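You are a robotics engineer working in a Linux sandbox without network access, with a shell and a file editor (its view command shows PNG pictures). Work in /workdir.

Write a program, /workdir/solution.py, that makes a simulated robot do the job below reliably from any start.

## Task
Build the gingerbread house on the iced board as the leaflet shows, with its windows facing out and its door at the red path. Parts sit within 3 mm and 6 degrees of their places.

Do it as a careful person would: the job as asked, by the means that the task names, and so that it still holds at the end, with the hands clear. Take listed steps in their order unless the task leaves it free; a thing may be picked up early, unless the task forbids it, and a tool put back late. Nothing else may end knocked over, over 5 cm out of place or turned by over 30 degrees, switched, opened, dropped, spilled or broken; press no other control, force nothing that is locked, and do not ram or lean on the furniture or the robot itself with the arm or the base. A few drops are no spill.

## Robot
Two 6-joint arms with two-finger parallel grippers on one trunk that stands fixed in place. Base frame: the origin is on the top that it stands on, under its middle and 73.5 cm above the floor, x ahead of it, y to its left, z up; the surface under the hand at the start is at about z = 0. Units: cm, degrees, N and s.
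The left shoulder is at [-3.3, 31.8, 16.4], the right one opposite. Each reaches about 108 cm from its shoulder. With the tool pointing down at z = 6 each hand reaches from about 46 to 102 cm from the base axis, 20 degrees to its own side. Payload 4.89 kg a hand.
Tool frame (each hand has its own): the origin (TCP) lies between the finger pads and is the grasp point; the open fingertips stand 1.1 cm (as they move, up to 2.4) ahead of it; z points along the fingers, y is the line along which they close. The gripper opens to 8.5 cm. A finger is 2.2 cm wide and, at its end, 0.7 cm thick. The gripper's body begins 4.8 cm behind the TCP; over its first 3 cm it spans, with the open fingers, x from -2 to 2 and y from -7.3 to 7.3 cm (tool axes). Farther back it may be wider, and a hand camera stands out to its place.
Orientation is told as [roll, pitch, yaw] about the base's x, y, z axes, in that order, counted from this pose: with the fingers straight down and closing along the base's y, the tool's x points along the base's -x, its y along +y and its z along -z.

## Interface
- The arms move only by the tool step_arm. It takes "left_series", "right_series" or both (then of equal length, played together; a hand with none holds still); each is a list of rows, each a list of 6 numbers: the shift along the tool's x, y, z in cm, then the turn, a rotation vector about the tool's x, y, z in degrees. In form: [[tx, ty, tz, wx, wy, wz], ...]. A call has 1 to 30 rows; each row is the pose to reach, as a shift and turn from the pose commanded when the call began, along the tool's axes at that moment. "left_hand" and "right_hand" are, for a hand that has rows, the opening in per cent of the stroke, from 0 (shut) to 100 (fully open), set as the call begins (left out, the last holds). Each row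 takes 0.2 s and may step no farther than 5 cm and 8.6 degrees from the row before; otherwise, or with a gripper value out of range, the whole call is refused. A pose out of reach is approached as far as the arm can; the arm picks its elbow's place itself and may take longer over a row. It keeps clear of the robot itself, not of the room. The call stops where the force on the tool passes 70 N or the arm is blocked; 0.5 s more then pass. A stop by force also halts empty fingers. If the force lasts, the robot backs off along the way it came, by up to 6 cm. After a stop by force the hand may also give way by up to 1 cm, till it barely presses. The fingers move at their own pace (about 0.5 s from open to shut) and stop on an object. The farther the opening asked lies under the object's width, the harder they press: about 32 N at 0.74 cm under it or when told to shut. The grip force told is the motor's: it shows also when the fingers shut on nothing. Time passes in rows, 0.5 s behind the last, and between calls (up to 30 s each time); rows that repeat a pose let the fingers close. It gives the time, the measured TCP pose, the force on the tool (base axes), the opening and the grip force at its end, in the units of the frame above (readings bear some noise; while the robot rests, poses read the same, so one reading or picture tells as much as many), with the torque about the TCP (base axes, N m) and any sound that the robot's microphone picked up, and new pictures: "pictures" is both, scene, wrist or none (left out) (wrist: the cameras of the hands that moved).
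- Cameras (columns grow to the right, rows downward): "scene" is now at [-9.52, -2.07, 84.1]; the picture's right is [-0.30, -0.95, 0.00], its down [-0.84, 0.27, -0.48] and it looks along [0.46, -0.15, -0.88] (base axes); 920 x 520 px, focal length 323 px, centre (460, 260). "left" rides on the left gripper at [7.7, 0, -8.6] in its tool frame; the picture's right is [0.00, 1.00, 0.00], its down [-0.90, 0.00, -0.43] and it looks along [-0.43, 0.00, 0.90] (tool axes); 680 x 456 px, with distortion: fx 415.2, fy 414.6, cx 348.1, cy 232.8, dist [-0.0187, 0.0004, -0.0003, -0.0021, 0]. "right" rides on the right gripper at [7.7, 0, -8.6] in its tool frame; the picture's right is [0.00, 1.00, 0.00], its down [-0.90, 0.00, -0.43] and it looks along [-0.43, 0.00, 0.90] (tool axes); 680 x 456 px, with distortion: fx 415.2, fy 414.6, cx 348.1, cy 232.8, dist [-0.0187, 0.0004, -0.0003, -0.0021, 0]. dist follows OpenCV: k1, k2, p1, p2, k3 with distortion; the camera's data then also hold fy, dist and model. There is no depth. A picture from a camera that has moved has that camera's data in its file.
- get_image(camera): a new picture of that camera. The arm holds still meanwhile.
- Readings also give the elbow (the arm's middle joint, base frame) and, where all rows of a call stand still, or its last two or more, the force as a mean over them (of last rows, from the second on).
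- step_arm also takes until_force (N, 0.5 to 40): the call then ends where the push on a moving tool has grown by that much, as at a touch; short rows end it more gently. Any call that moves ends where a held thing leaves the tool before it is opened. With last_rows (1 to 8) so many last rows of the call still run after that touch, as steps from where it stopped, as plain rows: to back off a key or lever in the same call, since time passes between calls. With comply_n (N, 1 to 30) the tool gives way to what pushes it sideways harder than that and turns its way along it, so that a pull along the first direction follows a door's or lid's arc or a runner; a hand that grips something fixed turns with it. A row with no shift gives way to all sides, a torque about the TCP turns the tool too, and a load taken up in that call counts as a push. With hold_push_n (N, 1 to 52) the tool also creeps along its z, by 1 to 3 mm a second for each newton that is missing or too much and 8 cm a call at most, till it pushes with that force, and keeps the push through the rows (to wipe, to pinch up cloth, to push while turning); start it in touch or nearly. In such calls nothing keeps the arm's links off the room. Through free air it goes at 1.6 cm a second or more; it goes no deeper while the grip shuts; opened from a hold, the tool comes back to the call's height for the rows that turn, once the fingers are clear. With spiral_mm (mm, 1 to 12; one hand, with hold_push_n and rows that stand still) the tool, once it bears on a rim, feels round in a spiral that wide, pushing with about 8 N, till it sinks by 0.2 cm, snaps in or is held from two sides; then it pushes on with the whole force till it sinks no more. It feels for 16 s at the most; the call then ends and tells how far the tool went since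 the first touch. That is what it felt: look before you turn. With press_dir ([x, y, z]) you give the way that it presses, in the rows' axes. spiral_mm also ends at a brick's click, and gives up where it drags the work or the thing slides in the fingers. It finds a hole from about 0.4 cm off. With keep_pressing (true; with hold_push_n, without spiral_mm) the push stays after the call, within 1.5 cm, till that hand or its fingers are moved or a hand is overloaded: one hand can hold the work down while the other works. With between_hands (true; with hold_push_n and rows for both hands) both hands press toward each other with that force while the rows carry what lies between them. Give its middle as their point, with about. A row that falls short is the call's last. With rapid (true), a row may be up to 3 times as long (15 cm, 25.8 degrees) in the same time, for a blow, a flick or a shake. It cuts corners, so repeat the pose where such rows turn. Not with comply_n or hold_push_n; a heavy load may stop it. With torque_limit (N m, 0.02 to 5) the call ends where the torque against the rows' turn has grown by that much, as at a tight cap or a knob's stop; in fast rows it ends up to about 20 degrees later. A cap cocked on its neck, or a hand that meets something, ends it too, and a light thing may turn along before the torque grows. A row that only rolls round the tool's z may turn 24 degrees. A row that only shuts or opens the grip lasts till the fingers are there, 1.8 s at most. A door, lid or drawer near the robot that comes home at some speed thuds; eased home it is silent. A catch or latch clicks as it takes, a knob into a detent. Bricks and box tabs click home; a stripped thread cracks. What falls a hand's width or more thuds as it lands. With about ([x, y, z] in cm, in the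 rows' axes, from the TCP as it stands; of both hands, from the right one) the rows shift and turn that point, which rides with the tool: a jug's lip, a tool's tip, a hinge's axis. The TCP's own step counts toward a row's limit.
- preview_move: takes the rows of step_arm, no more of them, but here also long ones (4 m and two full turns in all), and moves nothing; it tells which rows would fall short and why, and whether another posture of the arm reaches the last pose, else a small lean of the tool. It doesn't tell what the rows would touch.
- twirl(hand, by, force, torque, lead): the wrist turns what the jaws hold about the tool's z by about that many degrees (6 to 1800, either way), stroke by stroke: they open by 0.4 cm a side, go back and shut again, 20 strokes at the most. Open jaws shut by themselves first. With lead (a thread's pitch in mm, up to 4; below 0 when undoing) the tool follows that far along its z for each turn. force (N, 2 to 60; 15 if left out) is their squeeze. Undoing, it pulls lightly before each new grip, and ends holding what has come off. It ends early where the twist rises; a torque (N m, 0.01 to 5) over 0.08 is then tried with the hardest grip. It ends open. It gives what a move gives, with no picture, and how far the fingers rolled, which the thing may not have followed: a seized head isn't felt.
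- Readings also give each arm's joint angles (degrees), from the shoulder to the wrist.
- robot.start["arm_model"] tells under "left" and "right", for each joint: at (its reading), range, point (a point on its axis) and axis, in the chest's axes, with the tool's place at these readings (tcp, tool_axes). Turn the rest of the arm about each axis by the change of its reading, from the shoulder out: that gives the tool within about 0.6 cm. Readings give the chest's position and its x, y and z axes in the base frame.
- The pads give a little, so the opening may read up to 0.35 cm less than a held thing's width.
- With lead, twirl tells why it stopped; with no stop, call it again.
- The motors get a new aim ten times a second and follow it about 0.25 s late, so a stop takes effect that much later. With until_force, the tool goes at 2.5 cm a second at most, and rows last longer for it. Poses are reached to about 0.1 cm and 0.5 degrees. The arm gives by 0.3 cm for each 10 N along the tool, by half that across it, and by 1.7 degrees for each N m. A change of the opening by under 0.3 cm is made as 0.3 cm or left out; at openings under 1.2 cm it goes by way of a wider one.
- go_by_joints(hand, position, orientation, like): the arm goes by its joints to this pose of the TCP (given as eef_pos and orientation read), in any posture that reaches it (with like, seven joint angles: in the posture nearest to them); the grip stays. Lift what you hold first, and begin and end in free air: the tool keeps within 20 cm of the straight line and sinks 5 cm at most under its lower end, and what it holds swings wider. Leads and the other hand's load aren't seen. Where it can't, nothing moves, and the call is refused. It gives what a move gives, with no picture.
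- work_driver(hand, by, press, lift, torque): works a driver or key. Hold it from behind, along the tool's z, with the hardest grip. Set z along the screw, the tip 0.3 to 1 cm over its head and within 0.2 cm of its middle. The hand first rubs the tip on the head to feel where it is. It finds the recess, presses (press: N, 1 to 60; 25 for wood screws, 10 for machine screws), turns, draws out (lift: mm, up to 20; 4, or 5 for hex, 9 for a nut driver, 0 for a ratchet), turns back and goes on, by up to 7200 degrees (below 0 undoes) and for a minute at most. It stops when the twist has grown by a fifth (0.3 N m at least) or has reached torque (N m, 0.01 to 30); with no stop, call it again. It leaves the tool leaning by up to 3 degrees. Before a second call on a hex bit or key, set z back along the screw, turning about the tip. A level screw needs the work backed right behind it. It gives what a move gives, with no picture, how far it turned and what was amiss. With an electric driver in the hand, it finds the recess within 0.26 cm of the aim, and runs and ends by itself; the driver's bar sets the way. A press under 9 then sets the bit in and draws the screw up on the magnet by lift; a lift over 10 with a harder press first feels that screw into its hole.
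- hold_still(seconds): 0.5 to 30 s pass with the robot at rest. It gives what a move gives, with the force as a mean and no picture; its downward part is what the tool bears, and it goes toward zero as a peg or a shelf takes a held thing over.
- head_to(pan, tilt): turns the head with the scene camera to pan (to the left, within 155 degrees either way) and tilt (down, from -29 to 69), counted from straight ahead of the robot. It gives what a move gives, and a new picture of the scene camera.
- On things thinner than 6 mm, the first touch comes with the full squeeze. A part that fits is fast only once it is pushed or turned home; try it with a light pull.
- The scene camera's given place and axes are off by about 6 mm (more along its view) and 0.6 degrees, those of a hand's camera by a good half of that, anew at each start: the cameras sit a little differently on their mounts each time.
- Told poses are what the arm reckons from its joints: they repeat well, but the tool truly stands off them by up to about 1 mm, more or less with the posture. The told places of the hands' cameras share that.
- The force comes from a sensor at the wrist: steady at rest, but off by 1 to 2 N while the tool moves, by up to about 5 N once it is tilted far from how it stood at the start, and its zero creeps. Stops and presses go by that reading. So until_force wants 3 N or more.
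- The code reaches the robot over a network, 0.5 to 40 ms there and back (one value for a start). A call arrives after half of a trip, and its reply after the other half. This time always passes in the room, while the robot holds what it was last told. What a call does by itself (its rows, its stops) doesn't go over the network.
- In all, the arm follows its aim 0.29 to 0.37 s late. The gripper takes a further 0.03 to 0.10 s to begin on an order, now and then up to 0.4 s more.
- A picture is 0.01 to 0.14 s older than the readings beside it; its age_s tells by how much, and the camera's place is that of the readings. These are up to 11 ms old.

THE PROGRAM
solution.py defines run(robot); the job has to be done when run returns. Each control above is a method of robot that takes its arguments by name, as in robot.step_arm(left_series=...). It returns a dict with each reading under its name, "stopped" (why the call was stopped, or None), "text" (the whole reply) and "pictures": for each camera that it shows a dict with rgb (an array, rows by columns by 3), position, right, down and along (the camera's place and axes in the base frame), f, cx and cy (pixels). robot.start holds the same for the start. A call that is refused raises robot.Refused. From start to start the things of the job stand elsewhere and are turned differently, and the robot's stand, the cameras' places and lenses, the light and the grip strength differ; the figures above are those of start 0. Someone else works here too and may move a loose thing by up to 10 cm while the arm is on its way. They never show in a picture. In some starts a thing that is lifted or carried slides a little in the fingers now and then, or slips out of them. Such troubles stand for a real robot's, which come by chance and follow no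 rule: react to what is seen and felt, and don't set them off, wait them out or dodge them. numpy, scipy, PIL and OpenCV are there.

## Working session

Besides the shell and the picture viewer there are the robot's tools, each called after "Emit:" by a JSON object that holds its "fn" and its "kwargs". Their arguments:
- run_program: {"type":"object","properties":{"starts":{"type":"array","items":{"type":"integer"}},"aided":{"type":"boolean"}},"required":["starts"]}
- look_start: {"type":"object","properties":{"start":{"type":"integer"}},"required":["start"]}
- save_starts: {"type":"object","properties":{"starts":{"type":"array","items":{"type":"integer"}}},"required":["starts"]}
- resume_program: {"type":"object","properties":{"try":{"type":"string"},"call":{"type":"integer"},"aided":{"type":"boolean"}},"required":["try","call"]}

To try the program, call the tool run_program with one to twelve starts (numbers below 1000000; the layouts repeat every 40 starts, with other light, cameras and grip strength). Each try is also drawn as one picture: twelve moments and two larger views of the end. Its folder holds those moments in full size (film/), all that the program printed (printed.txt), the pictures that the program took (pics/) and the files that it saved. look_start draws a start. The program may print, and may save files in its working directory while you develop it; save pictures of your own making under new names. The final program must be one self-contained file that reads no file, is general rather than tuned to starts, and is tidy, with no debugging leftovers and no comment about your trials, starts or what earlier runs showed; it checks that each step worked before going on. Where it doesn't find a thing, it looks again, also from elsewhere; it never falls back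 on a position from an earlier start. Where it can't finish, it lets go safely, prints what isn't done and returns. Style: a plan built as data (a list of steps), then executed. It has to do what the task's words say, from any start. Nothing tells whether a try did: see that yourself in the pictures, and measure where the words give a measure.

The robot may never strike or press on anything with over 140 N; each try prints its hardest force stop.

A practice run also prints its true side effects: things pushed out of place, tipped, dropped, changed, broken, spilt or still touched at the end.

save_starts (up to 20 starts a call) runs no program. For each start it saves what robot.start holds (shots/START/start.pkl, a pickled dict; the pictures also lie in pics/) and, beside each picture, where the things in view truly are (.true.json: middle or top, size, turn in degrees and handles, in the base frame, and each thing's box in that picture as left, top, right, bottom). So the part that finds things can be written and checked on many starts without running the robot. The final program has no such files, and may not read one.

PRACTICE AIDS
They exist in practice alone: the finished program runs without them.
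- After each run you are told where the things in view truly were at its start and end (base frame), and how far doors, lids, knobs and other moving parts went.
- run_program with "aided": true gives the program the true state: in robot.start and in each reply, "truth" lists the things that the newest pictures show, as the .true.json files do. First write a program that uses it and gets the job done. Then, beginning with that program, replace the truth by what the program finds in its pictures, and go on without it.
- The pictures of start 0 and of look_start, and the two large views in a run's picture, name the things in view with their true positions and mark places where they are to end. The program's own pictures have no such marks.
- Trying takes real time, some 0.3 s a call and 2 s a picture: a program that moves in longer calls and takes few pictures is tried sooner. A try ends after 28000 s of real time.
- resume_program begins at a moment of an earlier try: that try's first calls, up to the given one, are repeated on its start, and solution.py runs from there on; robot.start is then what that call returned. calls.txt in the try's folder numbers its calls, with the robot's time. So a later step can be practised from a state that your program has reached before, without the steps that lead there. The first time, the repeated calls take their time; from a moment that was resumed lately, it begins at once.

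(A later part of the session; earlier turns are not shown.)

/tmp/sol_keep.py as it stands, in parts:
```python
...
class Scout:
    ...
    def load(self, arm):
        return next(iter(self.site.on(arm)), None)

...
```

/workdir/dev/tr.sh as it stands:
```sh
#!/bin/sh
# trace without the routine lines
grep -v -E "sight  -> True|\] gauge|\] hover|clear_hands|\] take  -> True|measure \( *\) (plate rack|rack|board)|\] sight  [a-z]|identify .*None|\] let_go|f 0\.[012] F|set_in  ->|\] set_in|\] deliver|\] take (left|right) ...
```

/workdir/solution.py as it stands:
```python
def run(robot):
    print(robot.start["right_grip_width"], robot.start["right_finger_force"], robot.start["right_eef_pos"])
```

```bash
cd /workdir; cp /tmp/sol_keep.py solution.py; cat > /tmp/t2.py <<'E'
import pickle,glob,sys,os
import numpy as np
for r in sorted(glob.glob('/workdir/runs/03[7-9]*')):
    if not os.path.exists(r+'/log.pkl'): continue
    L=pickle.load(open(r+'/log.pkl','rb')); out=[]
    for i,e in enumerate(L):
        s=e['side']
        if s and s+'_hand' in e['args'] and e['args'][s+'_hand']*.0848<0.6:
            p=L[i-1]['state']; st=e['state']
            out.append(f"{s[0]}{e['args'][s+'_hand']*.0848:.2f}>{st[s+'_grip_width']:.2f}/{st[s+'_finger_force']:.0f}({st['clock']-p['clock']:.1f})")
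    print(r[-11:],' '.join(out[:9]))
E
python /tmp/t2.py
```

```text
037_start43 r0.46>0.56/6(1.2) r0.46>0.56/7(1.2) r0.46>0.56/8(1.2) r0.46>0.59/8(1.2) r0.46>0.43/39(1.4) r0.46>0.59/8(1.3)
037_start47 l0.46>0.61/4(1.3) l0.46>0.61/2(1.3) l0.42>0.61/4(1.3) r0.46>0.61/3(1.3) r0.46>0.61/4(1.3) r0.46>0.61/4(1.3) r0.46>0.61/3(1.2) r0.46>0.61/2(1.3) r0.42>0.61/4(1.3)
037_start49 r0.46>0.44/34(1.4) r0.46>0.48/6(1.2) r0.46>0.55/6(1.2) r0.46>0.55/6(1.4) r0.46>0.55/6(1.3) r0.46>0.60/4(1.2) r0.46>0.48/34(1.4) r0.30>0.44/34(1.4)
037_start55 r0.46>0.56/6(1.1) r0.46>0.56/7(1.2) r0.46>0.60/7(1.3) r0.46>0.56/7(1.3) r0.46>0.44/39(1.5) r0.46>0.60/8(1.3) r0.46>0.48/39(1.5) r0.30>0.48/14(1.3)
037_start58 l0.46>0.55/8(1.2) r0.46>0.40/40(1.5) r0.46>0.55/7(1.2) r0.46>0.55/8(1.2) r0.46>0.61/5(1.2) r0.46>0.61/8(1.0) r0.30>0.47/14(1.2)
037_start71 r0.46>0.61/7(1.3) r0.46>0.55/7(1.3) r0.46>0.55/7(1.2) r0.46>0.55/7(1.0) r0.46>0.43/36(1.4) r0.46>0.61/8(1.2)
037_start72 l0.46>0.44/34(1.6) r0.46>0.48/7(1.2) r0.46>0.60/7(1.2) r0.46>0.56/7(1.2) r0.46>0.56/6(1.2) r0.46>0.48/35(1.4) r0.46>0.60/7(1.3) r0.30>0.44/34(1.2)
037_start79 l0.46>0.45/36(1.3) r0.46>0.56/7(1.3) r0.46>0.59/7(1.2) r0.46>0.56/7(1.3) r0.46>0.59/4(1.3) r0.46>0.59/8(1.2)
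038_start12 r0.46>0.59/4(1.3) r0.46>0.59/4(1.3) r0.46>0.56/4(1.3) r0.46>0.59/4(1.3) r0.46>0.56/24(1.5) r0.46>0.59/5(1.2)
038_start24 l0.46>0.61/5(1.3) r0.46>0.61/5(1.3) r0.46>0.61/5(1.3) r0.46>0.61/5(1.3) r0.46>0.51/27(1.5) r0.46>0.61/5(1.3)
038_start28 l0.46>0.55/19(1.4) r0.46>0.55/19(1.4) r0.46>0.61/4(1.3) r0.46>0.61/4(1.2) l0.46>0.61/3(1.3) l0.42>0.61/3(1.3) r0.46>0.61/20(1.5) r0.46>0.61/4(1.3)
038_start29 l0.46>0.61/5(1.0) r0.46>0.58/5(1.3) r0.46>0.58/7(1.3) r0.46>0.58/7(1.3)
038_start30 l0.46>0.60/3(1.2) l0.42>0.56/18(1.3) r0.46>0.60/3(1.2) r0.46>0.60/4(1.3) r0.46>0.60/4(1.2) r0.46>0.60/19(1.4) r0.46>0.60/3(1.2)
038_start33 r0.46>0.55/7(1.3) r0.46>0.64/7(1.3) r0.46>0.59/6(1.3) r0.46>0.55/6(1.3) r0.46>0.55/6(1.1) l0.46>0.59/5(1.3)
038_start34 l0.46>0.60/4(1.2) l0.46>0.55/7(1.2) r0.46>0.60/3(5.9) r0.42>0.55/6(1.2) r0.46>0.55/6(1.2) r0.46>0.44/35(1.4) r0.46>0.60/7(1.2)
038_start39 l0.46>0.48/28(1.5) r0.46>0.57/7(1.3) r0.46>0.57/6(1.3) r0.46>0.61/5(1.3) r0.46>0.48/29(1.5) r0.46>0.61/6(1.3)
039_start12 r0.46>0.59/4(1.3) r0.46>0.59/4(1.3) r0.46>0.56/5(1.3) r0.46>0.59/4(1.3) r0.46>0.56/25(1.3) r0.46>0.59/5(1.3)
039_start18 r0.46>0.56/19(1.5) r0.46>0.60/3(1.3) r0.46>0.60/4(1.3) r0.46>0.60/4(1.3) r0.46>0.56/20(1.5) r0.46>0.60/5(1.3) r0.30>0.48/17(1.5)
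039_start29 l0.46>0.58/4(1.3) r0.46>0.61/5(1.3) r0.46>0.58/7(1.3) r0.46>0.58/7(1.3) r0.46>0.61/4(1.3) r0.46>0.61/8(1.3) r0.46>0.61/7(1.3) r0.30>0.45/36(1.5)
039_start33 r0.46>0.59/7(1.3) r0.46>0.55/7(1.3) r0.46>0.55/6(1.3) r0.46>0.55/6(1.3) r0.46>0.59/3(1.3) r0.42>0.59/6(1.3) r0.46>0.59/6(1.3)
039_start35 r0.46>0.48/31(1.0) r0.46>0.56/6(1.3) r0.46>0.56/6(1.3) r0.46>0.56/6(1.4) r0.46>0.48/32(1.4) r0.46>0.60/6(1.3)
039_start36 r0.46>0.55/6(1.2) r0.46>0.55/7(1.3) r0.46>0.55/8(1.2) r0.46>0.55/7(1.3) r0.46>0.60/4(1.2) r0.46>0.60/8(1.3)
039_start37 r0.46>0.55/7(1.3) r0.46>0.61/5(1.3) r0.46>0.55/5(1.3) r0.46>0.44/28(1.5) r0.46>0.47/4(1.3) l0.46>0.55/6(1.2) l0.46>0.47/28(1.5) l0.46>0.51/3(5.9) r0.46>0.51/6(1.2)
039_start38 r0.46>0.36/40(1.4) r0.46>0.57/8(1.3) r0.46>0.57/8(1.2) r0.46>0.57/8(1.3) r0.46>0.36/41(1.5)
```

```bash
cd /workdir; cat > solution.py <<'E'
def run(robot):
    def g(w, n=2):
        r = robot.step_arm(right_series=[[0.0]*6]*n, right_hand=100*w/8.48)
        print(f"{w}>{r['right_grip_width']}/{r['right_finger_force']}@{r['clock']}", end='  ')
    for w in (0.7, 1.3, 0.6, 1.3, 0.55, 1.3, 0.5, 1.3, 0.46, 1.3, 0.46, 2.0, 0.46, 2.6, 1.3, 0.46, 1.3, 0.42):
        g(w)
E
```

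```text
(no output)
```

Emit:
{"fn": "resume_program", "kwargs": {"try": "039_start38", "call": 137}}

```text
start 38: the program ran to its end; ended at 472 s after 18 calls; force stops 0; side effects: house roof1 broken; house roof1 is still touched; picture: runs/042_start38/film.png
truly, at the start (base frame, cm): iced stone board middle [36.1, -10.2, 1.1], turned -90.0 degrees; gingerbread wall middle [23.5, 11.5, 3.4], turned -90.0 degrees; gingerbread wall middle [29.5, 11.5, 3.4], turned -90.0 degrees; door gable middle [35.5, 11.5, 5.9], turned -90.0 degrees; window gable middle [41.5, 11.5, 6.6], turned -90.0 degrees; gingerbread roof middle [23.4, -34.6, 1.1], turned 180.0 degrees; gingerbread roof middle [34.4, -40.6, 1.1], turned 155.0 degrees; pink ridge wafer middle [15.8, -10.6, 0.8], turned -164.0 degrees; red chimney middle [12.1, -27.6, 1.5], turned -93.0 degrees; biscuit tree middle [43.5, -35.5, 3.7], turned -90.0 degrees; biscuit tree middle [43.5, -28.7, 3.7], turned -90.0 degrees; orange lollipop middle [34.0, -27.6, 1.2], turned 17.0 degrees; gingerbread leaflet middle [56.4, -5.2, 13.3], turned -90.0 degrees; black round brush middle [38.0, 31.0, 6.9], turned -90.0 degrees
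truly, at the end (base frame, cm): iced stone board middle [36.1, -10.2, 1.1], turned -90.0 degrees; gingerbread wall middle [36.0, -6.6, 4.4], turned -180.0 degrees; gingerbread wall middle [36.0, -13.7, 4.4], turned 0.0 degrees; door gable middle [32.0, -10.1, 6.9], turned -90.0 degrees; window gable middle [40.0, -10.1, 7.6], turned 90.0 degrees; gingerbread roof middle [23.1, -34.6, 1.1], turned -178.0 degrees; gingerbread roof middle [31.7, -27.5, 1.2], turned -103.0 degrees; pink ridge wafer middle [15.8, -10.6, 0.8], turned -164.0 degrees; red chimney middle [12.1, -27.6, 1.5], turned -93.0 degrees; biscuit tree middle [43.5, -35.5, 3.7], turned -90.0 degrees; biscuit tree middle [43.5, -28.7, 3.7], turned -90.0 degrees; orange lollipop middle [27.0, -28.0, 1.1], turned -165.0 degrees; gingerbread leaflet middle [56.4, -5.2, 13.3], turned -90.0 degrees; black round brush middle [38.0, 31.0, 6.9], turned -90.0 degrees; pink round brush middle [38.0, 36.0, 6.9], turned -90.0 degrees
0.7>0.69/0.3@450.1  1.3>1.23/0.2@451.3  0.6>0.6/4.0@452.6  1.3>1.29/0.1@453.9  0.55>0.63/1.3@455.2  1.3>1.32/0.1@456.2  0.5>0.6/6.8@457.5  1.3>1.29/0.0@458.8  0.46>0.6/9.0@460.1  1.3>1.29/0.2@461.4  0.46>0.6/8.1@462.6  2.0>2.01/0.0@463.9  0.46>0.6/6.4@465.2  2.6>2.64/0.2@466.5  1.3>1.32/0.0@467.8  0.46>0.63/6.5@469.0  1.3>1.29/0.1@470.3  0.42>0.39/40.8@471.6
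```

```bash
cd /workdir; cat > solution.py <<'E'
def run(robot):
    def g(w, n=2):
        r = robot.step_arm(right_series=[[0.0]*6]*n, right_hand=100*w/8.48)
        if w < 1: print(f"{w}>{r['right_grip_width']}/{r['right_finger_force']}", end='  ')
    for w in (0.57, 0.5, 0.5, 0.5, 0.46, 0.46, 0.46, 0.44, 0.44, 0.42, 0.42, 0.42, 0.38, 0.38, 0.5, 0.5, 0.46, 0.46, 0, 0.46, 0.5, 0, 0.5, 0, 0):
        g(w); g(1.3)
E
```

```text
(no output)
```

Emit:
{"fn": "resume_program", "kwargs": {"try": "039_start38", "call": 33}}

```text
start 38: the program ran to its end; ended at 231 s after 50 calls; force stops 0; side effects: none; picture: runs/043_start38/film.png
truly, at the start (base frame, cm): iced stone board middle [36.1, -10.2, 1.1], turned -90.0 degrees; gingerbread wall middle [23.5, 11.5, 3.4], turned -90.0 degrees; gingerbread wall middle [29.5, 11.5, 3.4], turned -90.0 degrees; door gable middle [35.5, 11.5, 5.9], turned -90.0 degrees; window gable middle [41.5, 11.5, 6.6], turned -90.0 degrees; gingerbread roof middle [23.4, -34.6, 1.1], turned 180.0 degrees; gingerbread roof middle [34.4, -40.6, 1.1], turned 155.0 degrees; pink ridge wafer middle [15.8, -10.6, 0.8], turned -164.0 degrees; red chimney middle [12.1, -27.6, 1.5], turned -93.0 degrees; biscuit tree middle [43.5, -35.5, 3.7], turned -90.0 degrees; biscuit tree middle [43.5, -28.7, 3.7], turned -90.0 degrees; orange lollipop middle [34.0, -27.6, 1.2], turned 17.0 degrees; gingerbread leaflet middle [56.4, -5.2, 13.3], turned -90.0 degrees; black round brush middle [38.0, 31.0, 6.9], turned -90.0 degrees
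truly, at the end (base frame, cm): iced stone board middle [36.1, -10.2, 1.1], turned -90.0 degrees; gingerbread wall middle [23.5, 11.5, 3.4], turned -90.0 degrees; gingerbread wall middle [29.5, 11.5, 3.4], turned -90.0 degrees; door gable middle [35.5, 11.5, 5.9], turned -90.0 degrees; window gable middle [41.5, 11.5, 6.6], turned -90.0 degrees; gingerbread roof middle [23.4, -34.6, 1.1], turned 180.0 degrees; gingerbread roof middle [34.4, -40.6, 1.1], turned 155.0 degrees; pink ridge wafer middle [15.8, -10.6, 0.8], turned -164.0 degrees; red chimney middle [12.1, -27.6, 1.5], turned -93.0 degrees; orange lollipop middle [34.0, -27.6, 1.2], turned 17.0 degrees; black round brush middle [38.0, 31.0, 6.9], turned -90.0 degrees; blue paint pot middle [20.5, 36.5, 1.2], turned -90.0 degrees; red paint pot middle [28.0, 36.5, 1.2], turned -90.0 degrees; pink round brush middle [38.0, 36.0, 6.9], turned -90.0 degrees; yellow paint pot middle [20.0, 44.5, 1.2], turned -90.0 degrees; gingerbread leaflet middle [56.4, -5.2, 13.3], turned -90.0 degrees
0.57>0.6/2.4  0.5>0.36/40.0  0.5>0.6/0.0  0.5>0.6/0.1  0.46>0.36/5.0  0.46>0.36/5.3  0.46>0.36/5.3  0.44>0.36/5.4  0.44>0.36/6.3  0.42>0.36/40.4  0.42>0.33/39.9  0.42>0.33/40.1  0.38>0.33/40.2  0.38>0.33/40.1  0.5>0.6/0.0  0.5>0.6/0.0  0.46>0.36/6.3  0.46>0.36/5.3  0>0.33/40.0  0.46>0.36/5.1  0.5>0.6/0.1  0>0.33/40.1  0.5>0.6/0.1  0>0.33/40.6  0>0.33/40.2
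```

```bash
cd /workdir; cat > solution.py <<'E'
def run(robot):
    def g(w, n=3):
        r = robot.step_arm(right_series=[[0.0]*6]*n, right_hand=100*w/8.48)
        print(f"{w}>{r['right_grip_width']}/{r['right_finger_force']}", end='  ')
        return r['right_finger_force']
    for w in (1.2, 1.1, 1.0, 0.95, 0.9, 0.85, 0.8, 0.75, 0.7):
        g(2.2)
        if g(w) > 28: break
    g(3)
E
```

```text
(no output)
```

Emit:
{"fn": "resume_program", "kwargs": {"try": "039_start38", "call": 111}}

```text
start 38: the program ran to its end; ended at 374 s after 19 calls; force stops 0; side effects: house roof1 broken; picture: runs/044_start38/film.png
truly, at the start (base frame, cm): iced stone board middle [36.1, -10.2, 1.1], turned -90.0 degrees; gingerbread wall middle [23.5, 11.5, 3.4], turned -90.0 degrees; gingerbread wall middle [29.5, 11.5, 3.4], turned -90.0 degrees; door gable middle [35.5, 11.5, 5.9], turned -90.0 degrees; window gable middle [41.5, 11.5, 6.6], turned -90.0 degrees; gingerbread roof middle [23.4, -34.6, 1.1], turned 180.0 degrees; gingerbread roof middle [34.4, -40.6, 1.1], turned 155.0 degrees; pink ridge wafer middle [15.8, -10.6, 0.8], turned -164.0 degrees; red chimney middle [12.1, -27.6, 1.5], turned -93.0 degrees; biscuit tree middle [43.5, -35.5, 3.7], turned -90.0 degrees; biscuit tree middle [43.5, -28.7, 3.7], turned -90.0 degrees; orange lollipop middle [34.0, -27.6, 1.2], turned 17.0 degrees; gingerbread leaflet middle [56.4, -5.2, 13.3], turned -90.0 degrees; black round brush middle [38.0, 31.0, 6.9], turned -90.0 degrees
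truly, at the end (base frame, cm): iced stone board middle [36.1, -10.2, 1.1], turned -90.0 degrees; gingerbread wall middle [36.1, -6.6, 4.4], turned -180.0 degrees; gingerbread wall middle [36.1, -13.7, 4.4], turned 0.0 degrees; door gable middle [32.1, -10.1, 6.9], turned -90.0 degrees; window gable middle [40.1, -10.1, 7.6], turned 90.0 degrees; gingerbread roof middle [23.4, -34.6, 1.1], turned 180.0 degrees; gingerbread roof middle [34.4, -40.6, 1.1], turned 155.0 degrees; pink ridge wafer middle [15.8, -10.6, 0.8], turned -164.0 degrees; red chimney middle [12.1, -27.6, 1.5], turned -93.0 degrees; biscuit tree middle [43.5, -35.5, 3.7], turned -90.0 degrees; biscuit tree middle [43.5, -28.7, 3.7], turned -90.0 degrees; orange lollipop middle [34.0, -27.6, 1.2], turned 17.0 degrees; black round brush middle [38.0, 31.0, 6.9], turned -90.0 degrees; pink round brush middle [38.0, 36.0, 6.9], turned -90.0 degrees; gingerbread leaflet middle [56.4, -5.2, 13.3], turned -90.0 degrees
2.2>2.07/0.0  1.2>1.47/14.1  2.2>2.19/0.1  1.1>1.47/19.8  2.2>2.25/0.0  1.0>1.41/22.5  2.2>2.25/0.0  0.95>1.41/21.6  2.2>2.25/0.1  0.9>1.35/24.1  2.2>2.25/0.1  0.85>1.35/24.2  2.2>2.19/0.0  0.8>1.29/24.9  2.2>2.25/0.1  0.75>1.29/27.8  2.2>2.19/0.0  0.7>1.23/28.0  3>3.0/0.0
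```

```bash
cd /workdir; sed -i 's/for w in (1.2, 1.1, 1.0.*/for w in (1.2, 1.1, 1.0):/' solution.py; cat solution.py | tail -5;  cat > /tmp/t2.py <<'E'
import pickle,glob,sys,os,collections
import numpy as np
M=collections.defaultdict(list)
for r in sorted(glob.glob('/workdir/runs/03[7-9]*')):
    if not os.path.exists(r+'/log.pkl'): continue
    L=pickle.load(open(r+'/log.pkl','rb')); m={}
    for e in L:
        for n,T,h in e['things']:
            if h in('left','right'): m[n]=max(m.get(n,0),e['state'][h+'_finger_force'])
    for n in m: M[n].append(round(m[n]))
for n in M: print(n,sorted(M[n]))
E
python /tmp/t2.py
```

```text
        return r['right_finger_force']
    for w in (1.2, 1.1, 1.0):
        g(2.2)
        if g(w) > 28: break
    g(3)
gingerbread wall [4, 5, 5, 5, 5, 6, 7, 7, 7, 7, 7, 8, 8, 8, 19, 19, 19, 29, 29, 31, 35, 36, 40, 41]
window gable [4, 4, 4, 4, 5, 5, 5, 6, 6, 6, 7, 7, 7, 7, 7, 7, 7, 8, 8, 8, 8, 8, 8, 12]
door gable [4, 4, 4, 4, 5, 5, 5, 6, 6, 6, 7, 7, 7, 7, 7, 7, 8, 8, 8, 8, 8, 8, 20]
gingerbread roof [6, 6, 7, 7, 7, 7, 7, 8, 8, 8, 9, 9, 9, 9, 9, 9, 9, 9, 11, 11, 12, 41]
pink ridge wafer [1, 2, 2, 2, 2, 2, 2, 2, 2, 2, 2, 2, 3, 3, 3, 3, 3, 3, 3, 3, 3]
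red chimney [2, 2, 2, 3, 3, 3, 3, 3, 3, 3, 3, 3, 3, 4, 4, 4, 4, 4, 4, 4]
biscuit tree [5, 7, 8, 8, 8, 9, 19, 20, 20, 25, 25, 27, 29, 32, 35, 35, 36, 37, 39, 40]
orange lollipop [8, 9, 11, 12, 12, 13, 14, 14, 15, 16, 16, 16, 18, 18, 20, 20, 34, 35, 36]
```

Emit:
{"fn": "resume_program", "kwargs": {"try": "039_start38", "call": 111}}

```text
start 38: the program ran to its end; ended at 355 s after 7 calls; force stops 0; side effects: house roof1 broken; picture: runs/045_start38/film.png
truly, at the start (base frame, cm): iced stone board middle [36.1, -10.2, 1.1], turned -90.0 degrees; gingerbread wall middle [23.5, 11.5, 3.4], turned -90.0 degrees; gingerbread wall middle [29.5, 11.5, 3.4], turned -90.0 degrees; door gable middle [35.5, 11.5, 5.9], turned -90.0 degrees; window gable middle [41.5, 11.5, 6.6], turned -90.0 degrees; gingerbread roof middle [23.4, -34.6, 1.1], turned 180.0 degrees; gingerbread roof middle [34.4, -40.6, 1.1], turned 155.0 degrees; pink ridge wafer middle [15.8, -10.6, 0.8], turned -164.0 degrees; red chimney middle [12.1, -27.6, 1.5], turned -93.0 degrees; biscuit tree middle [43.5, -35.5, 3.7], turned -90.0 degrees; biscuit tree middle [43.5, -28.7, 3.7], turned -90.0 degrees; orange lollipop middle [34.0, -27.6, 1.2], turned 17.0 degrees; gingerbread leaflet middle [56.4, -5.2, 13.3], turned -90.0 degrees; black round brush middle [38.0, 31.0, 6.9], turned -90.0 degrees
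truly, at the end (base frame, cm): iced stone board middle [36.1, -10.2, 1.1], turned -90.0 degrees; gingerbread wall middle [36.1, -6.6, 4.4], turned -180.0 degrees; gingerbread wall middle [36.1, -13.7, 4.4], turned 0.0 degrees; door gable middle [32.1, -10.1, 6.9], turned -90.0 degrees; window gable middle [40.1, -10.1, 7.6], turned 90.0 degrees; gingerbread roof middle [23.4, -34.6, 1.1], turned 180.0 degrees; gingerbread roof middle [34.4, -40.6, 1.1], turned 155.0 degrees; pink ridge wafer middle [15.8, -10.6, 0.8], turned -164.0 degrees; red chimney middle [12.1, -27.6, 1.5], turned -93.0 degrees; biscuit tree middle [43.5, -35.5, 3.7], turned -90.0 degrees; biscuit tree middle [43.5, -28.7, 3.7], turned -90.0 degrees; orange lollipop middle [34.0, -27.6, 1.2], turned 17.0 degrees; black round brush middle [38.0, 31.0, 6.9], turned -90.0 degrees; pink round brush middle [38.0, 36.0, 6.9], turned -90.0 degrees; gingerbread leaflet middle [56.4, -5.2, 13.3], turned -90.0 degrees
2.2>2.07/0.0  1.2>1.47/14.1  2.2>2.19/0.1  1.1>1.47/19.8  2.2>2.25/0.0  1.0>1.41/22.5  3>3.03/0.0
```

```bash
cd /workdir; grep -E "take right gable|\. right w 0.57 f 8|\. right w 0.57 f 7" runs/039_start38/trace.txt | cut -c1-100 | head -8; cat > solution.py <<'E'
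def run(robot):
    def g(w, n=3):
        r = robot.step_arm(right_series=[[0.0]*6]*n, right_hand=100*w/8.48)
        print(f"{w}>{r['right_grip_width']}/{r['right_finger_force']}", end='  ')
    for w in (0, 1.3, 0, 1.3, 0, 2):
        g(w)
E
```

```text
    [52 177s]   . right w 0.57 f 7.6 F [-0.9, 0.4, 1.7] z 6.53  
        [58 200s]   . right w 0.57 f 7.6 F [-0.3, -0.2, 1.0] z 7.56  
  [62 206s] take right gable grasp0.6<0.00,0.00,8.55 h-0.0 t0.0>
    [70 228s]   . right w 0.57 f 7.9 F [-0.5, -0.5, 0.8] z 8.95  
        [77 252s]   . right w 0.57 f 7.7 F [-0.9, -1.3, 1.3] z 14.49  
        [78 259s]   . right w 0.57 f 8.1 F [-1.1, -0.3, 0.7] z 10.23  
        [79 260s]   . right w 0.57 f 7.7 F [-0.9, -0.2, 2.5] z 9.97  
  [83 266s] take right gable grasp0.6<0.00,0.00,8.15 h180.0 t0.0>
```

Emit:
{"fn": "resume_program", "kwargs": {"try": "039_start38", "call": 69}}

```text
start 38: the program ran to its end; ended at 215 s after 6 calls; force stops 1, the hardest at 79 N; side effects: none; picture: runs/046_start38/film.png
truly, at the start (base frame, cm): iced stone board middle [36.1, -10.2, 1.1], turned -90.0 degrees; gingerbread wall middle [23.5, 11.5, 3.4], turned -90.0 degrees; gingerbread wall middle [29.5, 11.5, 3.4], turned -90.0 degrees; door gable middle [35.5, 11.5, 5.9], turned -90.0 degrees; window gable middle [41.5, 11.5, 6.6], turned -90.0 degrees; gingerbread roof middle [23.4, -34.6, 1.1], turned 180.0 degrees; gingerbread roof middle [34.4, -40.6, 1.1], turned 155.0 degrees; pink ridge wafer middle [15.8, -10.6, 0.8], turned -164.0 degrees; red chimney middle [12.1, -27.6, 1.5], turned -93.0 degrees; biscuit tree middle [43.5, -35.5, 3.7], turned -90.0 degrees; biscuit tree middle [43.5, -28.7, 3.7], turned -90.0 degrees; orange lollipop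 middle [34.0, -27.6, 1.2], turned 17.0 degrees; gingerbread leaflet middle [56.4, -5.2, 13.3], turned -90.0 degrees; black round brush middle [38.0, 31.0, 6.9], turned -90.0 degrees
truly, at the end (base frame, cm): iced stone board middle [36.1, -10.2, 1.1], turned -90.0 degrees; gingerbread wall middle [26.1, 6.6, 2.0], turned -90.0 degrees; gingerbread wall middle [29.6, 11.5, 3.4], turned -90.0 degrees; door gable middle [35.5, 11.5, 5.9], turned -90.0 degrees; window gable middle [41.5, 11.5, 6.6], turned -90.0 degrees; gingerbread roof middle [23.4, -34.6, 1.1], turned 180.0 degrees; gingerbread roof middle [34.4, -40.6, 1.1], turned 155.0 degrees; pink ridge wafer middle [15.8, -10.6, 0.8], turned -164.0 degrees; red chimney middle [12.1, -27.6, 1.5], turned -93.0 degrees; biscuit tree middle [43.5, -35.5, 3.7], turned -90.0 degrees; biscuit tree middle [43.5, -28.7, 3.7], turned -90.0 degrees; orange lollipop middle [34.0, -27.6, 1.2], turned 17.0 degrees; black round brush middle [38.0, 31.0, 6.9], turned -90.0 degrees; pink round brush middle [38.0, 36.0, 6.9], turned -90.0 degrees; red paint pot middle [28.0, 36.5, 1.2], turned -90.0 degrees; blue paint pot middle [20.5, 36.5, 1.2], turned -90.0 degrees
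0>0.0/35.8  1.3>1.29/0.2  0>0.0/36.4  1.3>1.29/0.0  0>0.0/36.9  2>2.01/0.0
```

```bash
cd /workdir; dev/tr.sh 039_start35 170 | awk '/do lollipop/{f=1} f' | head -90
```

```text
[245 717s] do lollipop
[245 717s] choose lollipop -> (Move(1.06 right lollipop <17.19,-33.46,1.08 h101.7 t85.5> grasp2.2<0.00,1.55,0.90 h90.0 t45.0> to lollipop<32.24,-18.07,5.67 h-165.6 t0.2>)
[248 728s] lollipop -> (<17.29,-33.45,1.10 h101.1 t84.5> 0.85) 
[248 728s] trace -> (<17.27,-33.45,1.09 h101.1 t84.8> 0.97) cpu1.2
[249 732s] lollipop -> (<17.24,-33.43,1.10 h100.9 t84.6> 0.90) 
[249 732s] trace -> (<17.24,-33.43,1.08 h100.9 t84.6> 0.95) cpu1.6
[250 738s] lollipop -> (<17.22,-33.42,1.09 h101.2 t84.6> 0.83) 
[250 738s] trace -> (<17.20,-33.44,1.04 h101.2 t84.4> 0.92) cpu1.9
[253 743s] . right w 2.12 f 9.1 F [1.0, 1.6, 0.2] z 2.5 
[254 744s] TRUE [-0.02 -0.03 0.02] yaw 100.0 tilt 95 vs <17.20,-33.45,4.05 h101.2 t84.0>
[255 751s] TRUE [-0.04 0.03 -0.01] yaw -145.0 tilt 1 vs <32.03,-18.02,42.71 h-165.5 t0.2>
[256 754s] TRUE [ 0.02 -0.05 -0.03] yaw -143.0 tilt 3 vs <32.25,-18.08,9.34 h-165.6 t0.3>
[259 762s] TRUE [ 0.02 -0.05 -0.04] yaw -143.0 tilt 3 vs <32.25,-18.07,9.34 h-165.6 t0.3>
[259 762s] trace -> (<32.27,-18.15,9.31 h-165.6 t1.0> 0.56) 
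[259 762s] trace -> (<32.28,-18.18,9.32 h-165.6 t2.3> 0.77) cpu1.9
[260 766s] TRUE [-0.06 0.04 -0.05] yaw -143.0 tilt 1 vs <32.23,-18.00,9.27 h-165.6 t0.2>
[261 772s] . right w 2.12 f 8.8 F [0.3, -0.1, 1.8] z 6.68 
[261 772s] TRUE [-0.05 0.05 -0. ] yaw -144.0 tilt 0 vs <32.25,-18.01,5.71 h-166.1 t0.5>
[261 772s] lower right lollipop <32.25,-18.03,5.64 h-165.8 t0.3> [-0. 0. 1.] .. -> 0.07 
[262 773s] . right w 2.12 f 8.6 F [0.3, -0.1, 1.8] z 6.68 
[267 780s] trace -> (<31.99,-17.48,5.70 h-165.6 t8.6> 0.67) 
[267 780s] sits ( ) lollipop -> False 
[267 780s] do lollipop
[267 780s] retrieve lollipop
[278 820s] trace -> (<31.97,-17.41,5.70 h-91.1 t9.3> 0.68) cpu3.2
[278 820s] seek -> (<31.97,-17.41,5.70 h-91.1 t9.3> 0.44) cpu9.0
[278 820s] NOTED lollipop <31.97,-17.41,5.70 h-91.1 t9.3> askew True depth 0.7 (array([-0.08, -0.05, 0.02]), -144.0, 9)
[278 820s] inspect 
[284 849s] tree -> (<41.06,-18.70,1.42 h-90.9 t0.9> 0.88) 
[284 849s] tree -> (<41.05,-18.69,1.42 h-91.0 t0.9> 0.98) 
[284 849s] tree -> (<41.05,-18.70,1.42 h-90.9 t1.0> 0.84) 
[284 849s] tree -> (<41.06,-18.70,1.42 h-90.9 t0.9> 0.89) 
[284 849s] tree -> (<41.06,-18.70,1.42 h-90.9 t0.9> 0.00) 
[284 849s] sits ( ) tree -> True 
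[284 849s] tree -> (<33.86,-0.60,1.38 h-92.6 t0.2> 0.73) 
[284 849s] tree -> (<33.86,-0.61,1.38 h-92.6 t0.2> 0.73) 
[284 849s] tree -> (<33.86,-0.59,1.38 h-92.6 t0.2> 0.85) 
[284 849s] tree -> (<33.86,-0.60,1.38 h-92.6 t0.2> 0.75) 
[284 849s] tree -> (<33.87,-0.60,1.38 h-92.6 t0.2> 0.60) 
[284 849s] sits ( ) tree -> True 
[284 849s] chimney -> (<42.16,-9.67,12.48 h-90.9 t0.6> 0.86) 
[284 849s] chimney -> (<42.16,-9.68,12.49 h-90.9 t0.5> 0.68) 
[284 849s] chimney -> (<42.16,-9.67,12.48 h-91.0 t0.6> 1.00) 
[284 849s] chimney -> (<42.16,-9.67,12.48 h-91.0 t0.6> 0.77) 
[284 849s] chimney -> (<42.17,-9.67,12.47 h-90.9 t0.6> 0.91) 
[284 849s] sits ( ) chimney -> True 
[284 849s] SETBACK in choose found no way to reach the lollipop
[284 849s] do lollipop
[284 849s] retrieve lollipop
[292 882s] trace -> (<31.97,-17.48,5.74 h-91.3 t8.0> 0.65) cpu3.0
[292 882s] seek -> (<31.97,-17.48,5.74 h-91.3 t8.0> 0.54) cpu9.1
[292 882s] NOTED lollipop <31.97,-17.48,5.74 h-91.3 t8.0> askew True depth 0.7 (array([-0.06, -0.01, -0.01]), -144.0, 9)
[292 882s] inspect 
[299 918s] tree -> (<41.03,-18.75,1.40 h-92.4 t0.2> 0.86) 
[299 918s] tree -> (<41.03,-18.75,1.40 h-92.5 t0.2> 0.92) 
[299 918s] tree -> (<41.03,-18.75,1.40 h-92.4 t0.2> 0.00) 
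[299 918s] tree -> (<41.04,-18.75,1.39 h-92.4 t0.2> 0.86) 
[299 918s] tree -> (<41.03,-18.75,1.39 h-92.4 t0.2> 0.82) 
[299 918s] sits ( ) tree -> True 
[299 918s] tree -> (<33.81,-0.61,1.39 h-92.2 t1.1> 0.78) 
[299 918s] tree -> (<33.81,-0.61,1.39 h-92.3 t1.1> 0.85) 
[299 918s] tree -> (<33.80,-0.60,1.39 h-92.3 t1.1> 0.78) 
[299 918s] tree -> (<33.80,-0.61,1.39 h-92.2 t1.1> 0.67) 
[299 918s] tree -> (<33.80,-0.61,1.38 h-92.2 t1.1> 0.81) 
[299 918s] sits ( ) tree -> True 
[299 918s] chimney -> (<42.19,-9.70,12.49 h-91.5 t0.4> 0.83) 
[299 918s] chimney -> (<42.18,-9.70,12.49 h-91.5 t0.4> 0.81) 
[299 918s] chimney -> (<42.20,-9.71,12.49 h-91.5 t0.4> 0.68) 
[299 918s] chimney -> (<42.18,-9.70,12.50 h-91.5 t0.4> 0.83) 
[299 918s] chimney -> (<42.19,-9.72,12.50 h-91.5 t0.4> 1.00) 
[299 918s] sits ( ) chimney -> True 
[299 918s] SETBACK in choose found no way to reach the lollipop
[299 918s] do lollipop
[299 918s] retrieve lollipop
[307 950s] trace -> (<31.96,-17.44,5.71 h-91.1 t8.0> 0.72) cpu3.3
[307 950s] seek -> (<31.96,-17.44,5.71 h-91.1 t8.0> 0.50) cpu9.8
[307 950s] NOTED lollipop <31.96,-17.44,5.71 h-91.1 t8.0> askew True depth 0.7 (array([-0.07, -0.06, 0.02]), -144.0, 9)
[307 950s] inspect 
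[313 979s] tree -> (<41.01,-18.70,1.44 h-90.6 t1.0> 0.88) 
[313 979s] tree -> (<41.01,-18.69,1.43 h-90.6 t0.9> 0.93) 
[313 979s] tree -> (<41.01,-18.70,1.44 h-90.6 t1.0> 0.84) 
[313 979s] tree -> (<41.01,-18.69,1.44 h-90.6 t0.9> 0.93) 
[313 979s] tree -> (<41.01,-18.70,1.44 h-90.6 t1.0> 0.00) 
[313 979s] sits ( ) tree -> True 
[313 979s] tree -> (<33.82,-0.56,1.39 h-91.7 t0.5> 0.77) 
[313 979s] tree -> (<33.82,-0.56,1.38 h-91.7 t0.6> 0.69) 
[313 979s] tree -> (<33.82,-0.56,1.39 h-91.7 t0.5> 0.87) 
[313 979s] tree -> (<33.82,-0.56,1.39 h-91.7 t0.6> 0.75) 
[313 979s] tree -> (<33.83,-0.57,1.39 h-91.7 t0.6> 0.70) 
[313 979s] sits ( ) tree -> True 
```

```bash
cd /workdir; for r in runs/03[7-9]*; do echo -n "${r:5} "; awk '/do lollipop/{f=1} f' $r/trace.txt | grep -E "lower (left|right) lollipop|sits .* lollipop|NOTED lollipop|SETBACK" | sed -E -e 's/.*lower.* -> /L/' -e 's/.*sits.*-> /S/' -e 's/.*NOTED.*\), -?[0-9.]+, ([0-9]+)\)/tilt\1/' -e 's/.*SETBACK in ([a-z_]+).*/X\1/' | head -24 | tr '\n' ' '; echo; done
```

```text
037_start43 L0.04  tilt95 L0.23  STrue  tilt0 STrue  
037_start47 L0.02  tilt95 L0.64  L0.01  STrue  tilt0 STrue  
037_start49 L0.06  tilt90 L0.17  SFalse  tilt0 STrue  
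037_start55 L-0.01  tilt95 L0.17  STrue  tilt0 STrue  
037_start58 Xtake L-0.01  tilt95 L0.10  STrue  tilt0 STrue  
037_start71 L0.09  SFalse  tilt0 STrue  
037_start72 L0.00  tilt95 L0.04  STrue  tilt0 STrue  
037_start79 
038_start12 L0.87  L0.80  L0.76  Xset_in L0.05  tilt78 L1.47  L0.78  L1.03  L1.18  L1.21  L1.25  L1.19  L1.17  L1.20  L1.13  L1.21  L1.19  L1.17  Xset_in L0.39  tilt90 L0.05  STrue  
038_start24 L0.07  STrue  tilt0 STrue  
038_start28 L0.07  STrue  tilt0 STrue  
038_start29 
038_start30 L0.02  tilt95 L0.20  STrue  tilt0 STrue  
038_start33 
038_start34 L0.94  L0.74  L0.87  L0.91  L0.88  L0.25  STrue  tilt3 STrue  
038_start39 L0.76  L0.80  L0.85  L0.07  STrue  tilt0 STrue  
039_start12 L0.04  STrue  tilt3 STrue  
039_start18 L0.02  tilt95 L0.79  L0.85  L0.92  L0.21  STrue  tilt0 STrue  
039_start29 L0.04  tilt95 L0.30  L0.82  L1.03  L0.92  L1.03  L0.33  L0.86  L0.26  SFalse  tilt0 Xchoose tilt0 STrue  
039_start33 L0.32  L0.38  L0.93  L0.91  L0.92  L0.97  L1.07  L0.95  L1.07  L1.05  L1.03  L0.97  Xset_in L0.02  tilt90 L0.28  SFalse  tilt0 L0.28  SFalse  tilt0 Xchoose tilt0 STrue  
039_start35 L0.07  SFalse  tilt9 Xchoose tilt9 Xchoose tilt9 Xchoose tilt9 Xchoose tilt9 Xchoose tilt9 Xchoose tilt9 Xchoose tilt9 Xchoose tilt9 Xchoose tilt9 Xchoose tilt9 Xchoose 
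039_start36 L0.05  SFalse  tilt4 L0.09  STrue  tilt0 STrue  
039_start37 
039_start38 
```

```bash
cd /workdir; for r in runs/03[7-9]*; do echo -n "${r:5} "; cat $r/trace.txt | grep -E "\] do |lower (left|right)|sits .*False|SETBACK" | grep -v "do lollipop" | sed -E -e 's/.*lower.* -> //' -e 's/.*sits.*-> /S/' -e 's/.*\] do ([a-z])[a-z]* ?([a-z]?).*/|\1\2/' -e 's/.*SETBACK in ([a-z_]+).*/X\1/' | head -50 | tr '\n' ' ' | sed 's/ 0\.0[0-9]//g; s/ -0\.0[0-9]//g; s/ |/|/g' | cut -c1-230; echo; done
```

```text
037_start43 |lw |rw 0.70  0.16 |wg |dg |lr |rr |rw |c |lt |rt 0.56    0.23  

037_start47 |lw 0.57  0.40  0.40  0.41  0.37  0.37  0.38  0.40  0.62  0.67  Xset_in|lw  SFalse  0.66  0.38  0.36  0.38  0.36  0.36   SFalse |lw|rw 0.61  0.23 |wg |dg |lr |rr |rw  SFalse |rw|c Xtake|c Xtake|c |lt  SFalse |lt|rt 

037_start49 |lw Xtake|lw |rw |wg 0.19 |dg 0.32  0.20 |lr  SFalse |lr|rr  SFalse |rr|rw |c |lt 0.76  0.75  0.80   SFalse |lt|rt 0.22  SFalse |rt  0.17  SFalse  

037_start55 |lw |rw 0.66  0.74  0.70  |wg 1.14  |dg |lr |rr  SFalse |rr|rw |c 0.10 |lt |rt 0.73  0.80  0.79  0.76  0.73  Xset_in|rt   0.17  

037_start58 |lw |rw 0.24 |wg 0.70  |dg |lr |rr Xhover|rr  SFalse |rr|rw |c |lt |rt 0.67  0.65  0.78   Xtake  0.10  

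037_start71 |lw |rw |wg |dg |lr |rr 0.17 |rw 0.24 |rw 0.18 |c 0.15 |lt 0.94  0.27 |rt 0.66   SFalse |rt  SFalse  

037_start72 |lw|lw 0.13  SFalse |lw |rw |wg |dg |lr |rr |rw |c |lt |rt 0.73  0.18    

037_start79 |lw |rw |wg |dg |lr |rr 0.15 |rw |c Xtake|c 0.10 |lt |rt 2.41  2.37  Xset_in|rt Xhover Xchoose|rt Xchoose|rt Xchoose|rt Xchoose|rt Xchoose|rt Xchoose|rt Xchoose|rt Xchoose|rt Xchoose|rt Xchoose|rt Xchoose 

038_start12 |lw |rw 0.10 |wg |dg |lr |rr |rw |rw |c |lt 0.18 |rt  0.87  0.80  0.76  Xset_in  1.47  0.78  1.03  1.18  1.21  1.25  1.19  1.17  1.20  1.13  1.21  1.19  1.17  Xset_in 0.39   

038_start24 |lw |rw |wg 0.31  |dg |lr |rr |rw  SFalse |rw|c |lt 0.20 |rt 0.79  0.69  0.80    

038_start28 |lw |rw |wg |dg 0.22 |lr 0.45  0.26  SFalse |lr 0.58   SFalse |lr  SFalse |lr 0.68  0.41  |rr  SFalse |rr|rw |c |lt |rt 0.70    

038_start29 |lw |rw 0.63  |wg |dg |lr |rr Xset_in|rr 0.12  |rw 2.65  0.20 |c|c|c|c|c|c|c|c|c|c|c|c 

038_start30 |lw |rw |wg |dg |lr|lr |rr |rw |c |lt |rt 0.74    0.20  

038_start33 |lw Xhover|lw |rw 0.61  0.18 |wg 0.68  |dg Xhover|dg|dg|dg Xclear_hands|dg Xclear_hands|dg Xclear_hands|dg Xclear_hands|dg Xclear_hands|dg Xclear_hands|dg Xclear_hands|dg Xclear_hands|dg Xclear_hands Xclear_hands 

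038_start34 |lw |rw 0.67  |wg |dg |lr|lr |rr  SFalse |rr|rw |c  SFalse |c|lt |rt 0.72  0.71  0.79   0.94  0.74  0.87  0.91  0.88  0.25  

038_start39 |lw 0.36  |rw |wg |dg |lr Xtake|lr Xhover|lr Xhover|lr |rr Xchoose|rr 0.75  1.04  1.11  0.16 |rw |c |lt 0.10 |rt 0.75  0.82  0.86  0.19  0.76  0.80  0.85   

039_start12 |lw |rw 0.59  0.12 |wg |dg |lr |rr |rw |rw |c|c |lt |rt 0.61  0.72  0.70    

039_start18 |lw |rw |wg |dg |lr |rr  SFalse |rr 0.45   SFalse |rr |rw|rw  SFalse |rw |c |lt 0.10 |rt   0.79  0.85  0.92  0.21  

039_start29 |lw |rw 0.74  |wg |dg 0.12 |lr |rr Xset_in|rr 0.20  |rw 2.57   SFalse |rw|c |lt 0.19 |rt 0.65  0.70  0.70  0.67  0.71  0.71  0.74  0.69  3.73   0.77  0.71  0.68  Xset_in|rt  0.24   0.30  0.82  1.03  0.92  1.03  0.33  

039_start33 |lw |rw |wg |dg |lr|lr Xhover|lr |rr |rw |c |lt |rt  0.32  0.38  0.93  0.91  0.92  0.97  1.07  0.95  1.07  1.05  1.03  0.97  Xset_in  0.28  SFalse  0.28  SFalse  Xchoose 

039_start35 |lw |rw 0.15 |wg |dg |lr Xhover|lr 0.10 |rr |rw |c |lt |rt   SFalse  Xchoose Xchoose Xchoose Xchoose Xchoose Xchoose Xchoose Xchoose Xchoose Xchoose Xchoose 

039_start36 |lw |rw 0.17 |wg |dg |lr |rr |rw |c |lt |rt   SFalse   

039_start37 |lw |rw 0.16 |wg 5.20  5.16  5.13  SFalse |wg SFalse |lw 1.36  0.66  1.34  Xset_in|lw 0.32   0.76  0.84  Xset_in|lw  SFalse  SFalse  0.74  1.30  0.38  1.36  Xset_in|lw 0.11  1.25  1.45  0.69  1.31  Xset_in|lw 1.46  0.69  1.34  Xse

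039_start38 |lw |rw |wg |dg |lr Xhover|lr Xhover|lr Xlay_down Xlay_down Xhover Xlay_down Xclear_hands|lr Xlay_down Xlay_down Xhover Xlay_down Xclear_hands|lr Xlay_down Xlay_down Xhover Xlay_down Xclear_hands|lr Xlay_down Xlay_down Xhover Xlay
```

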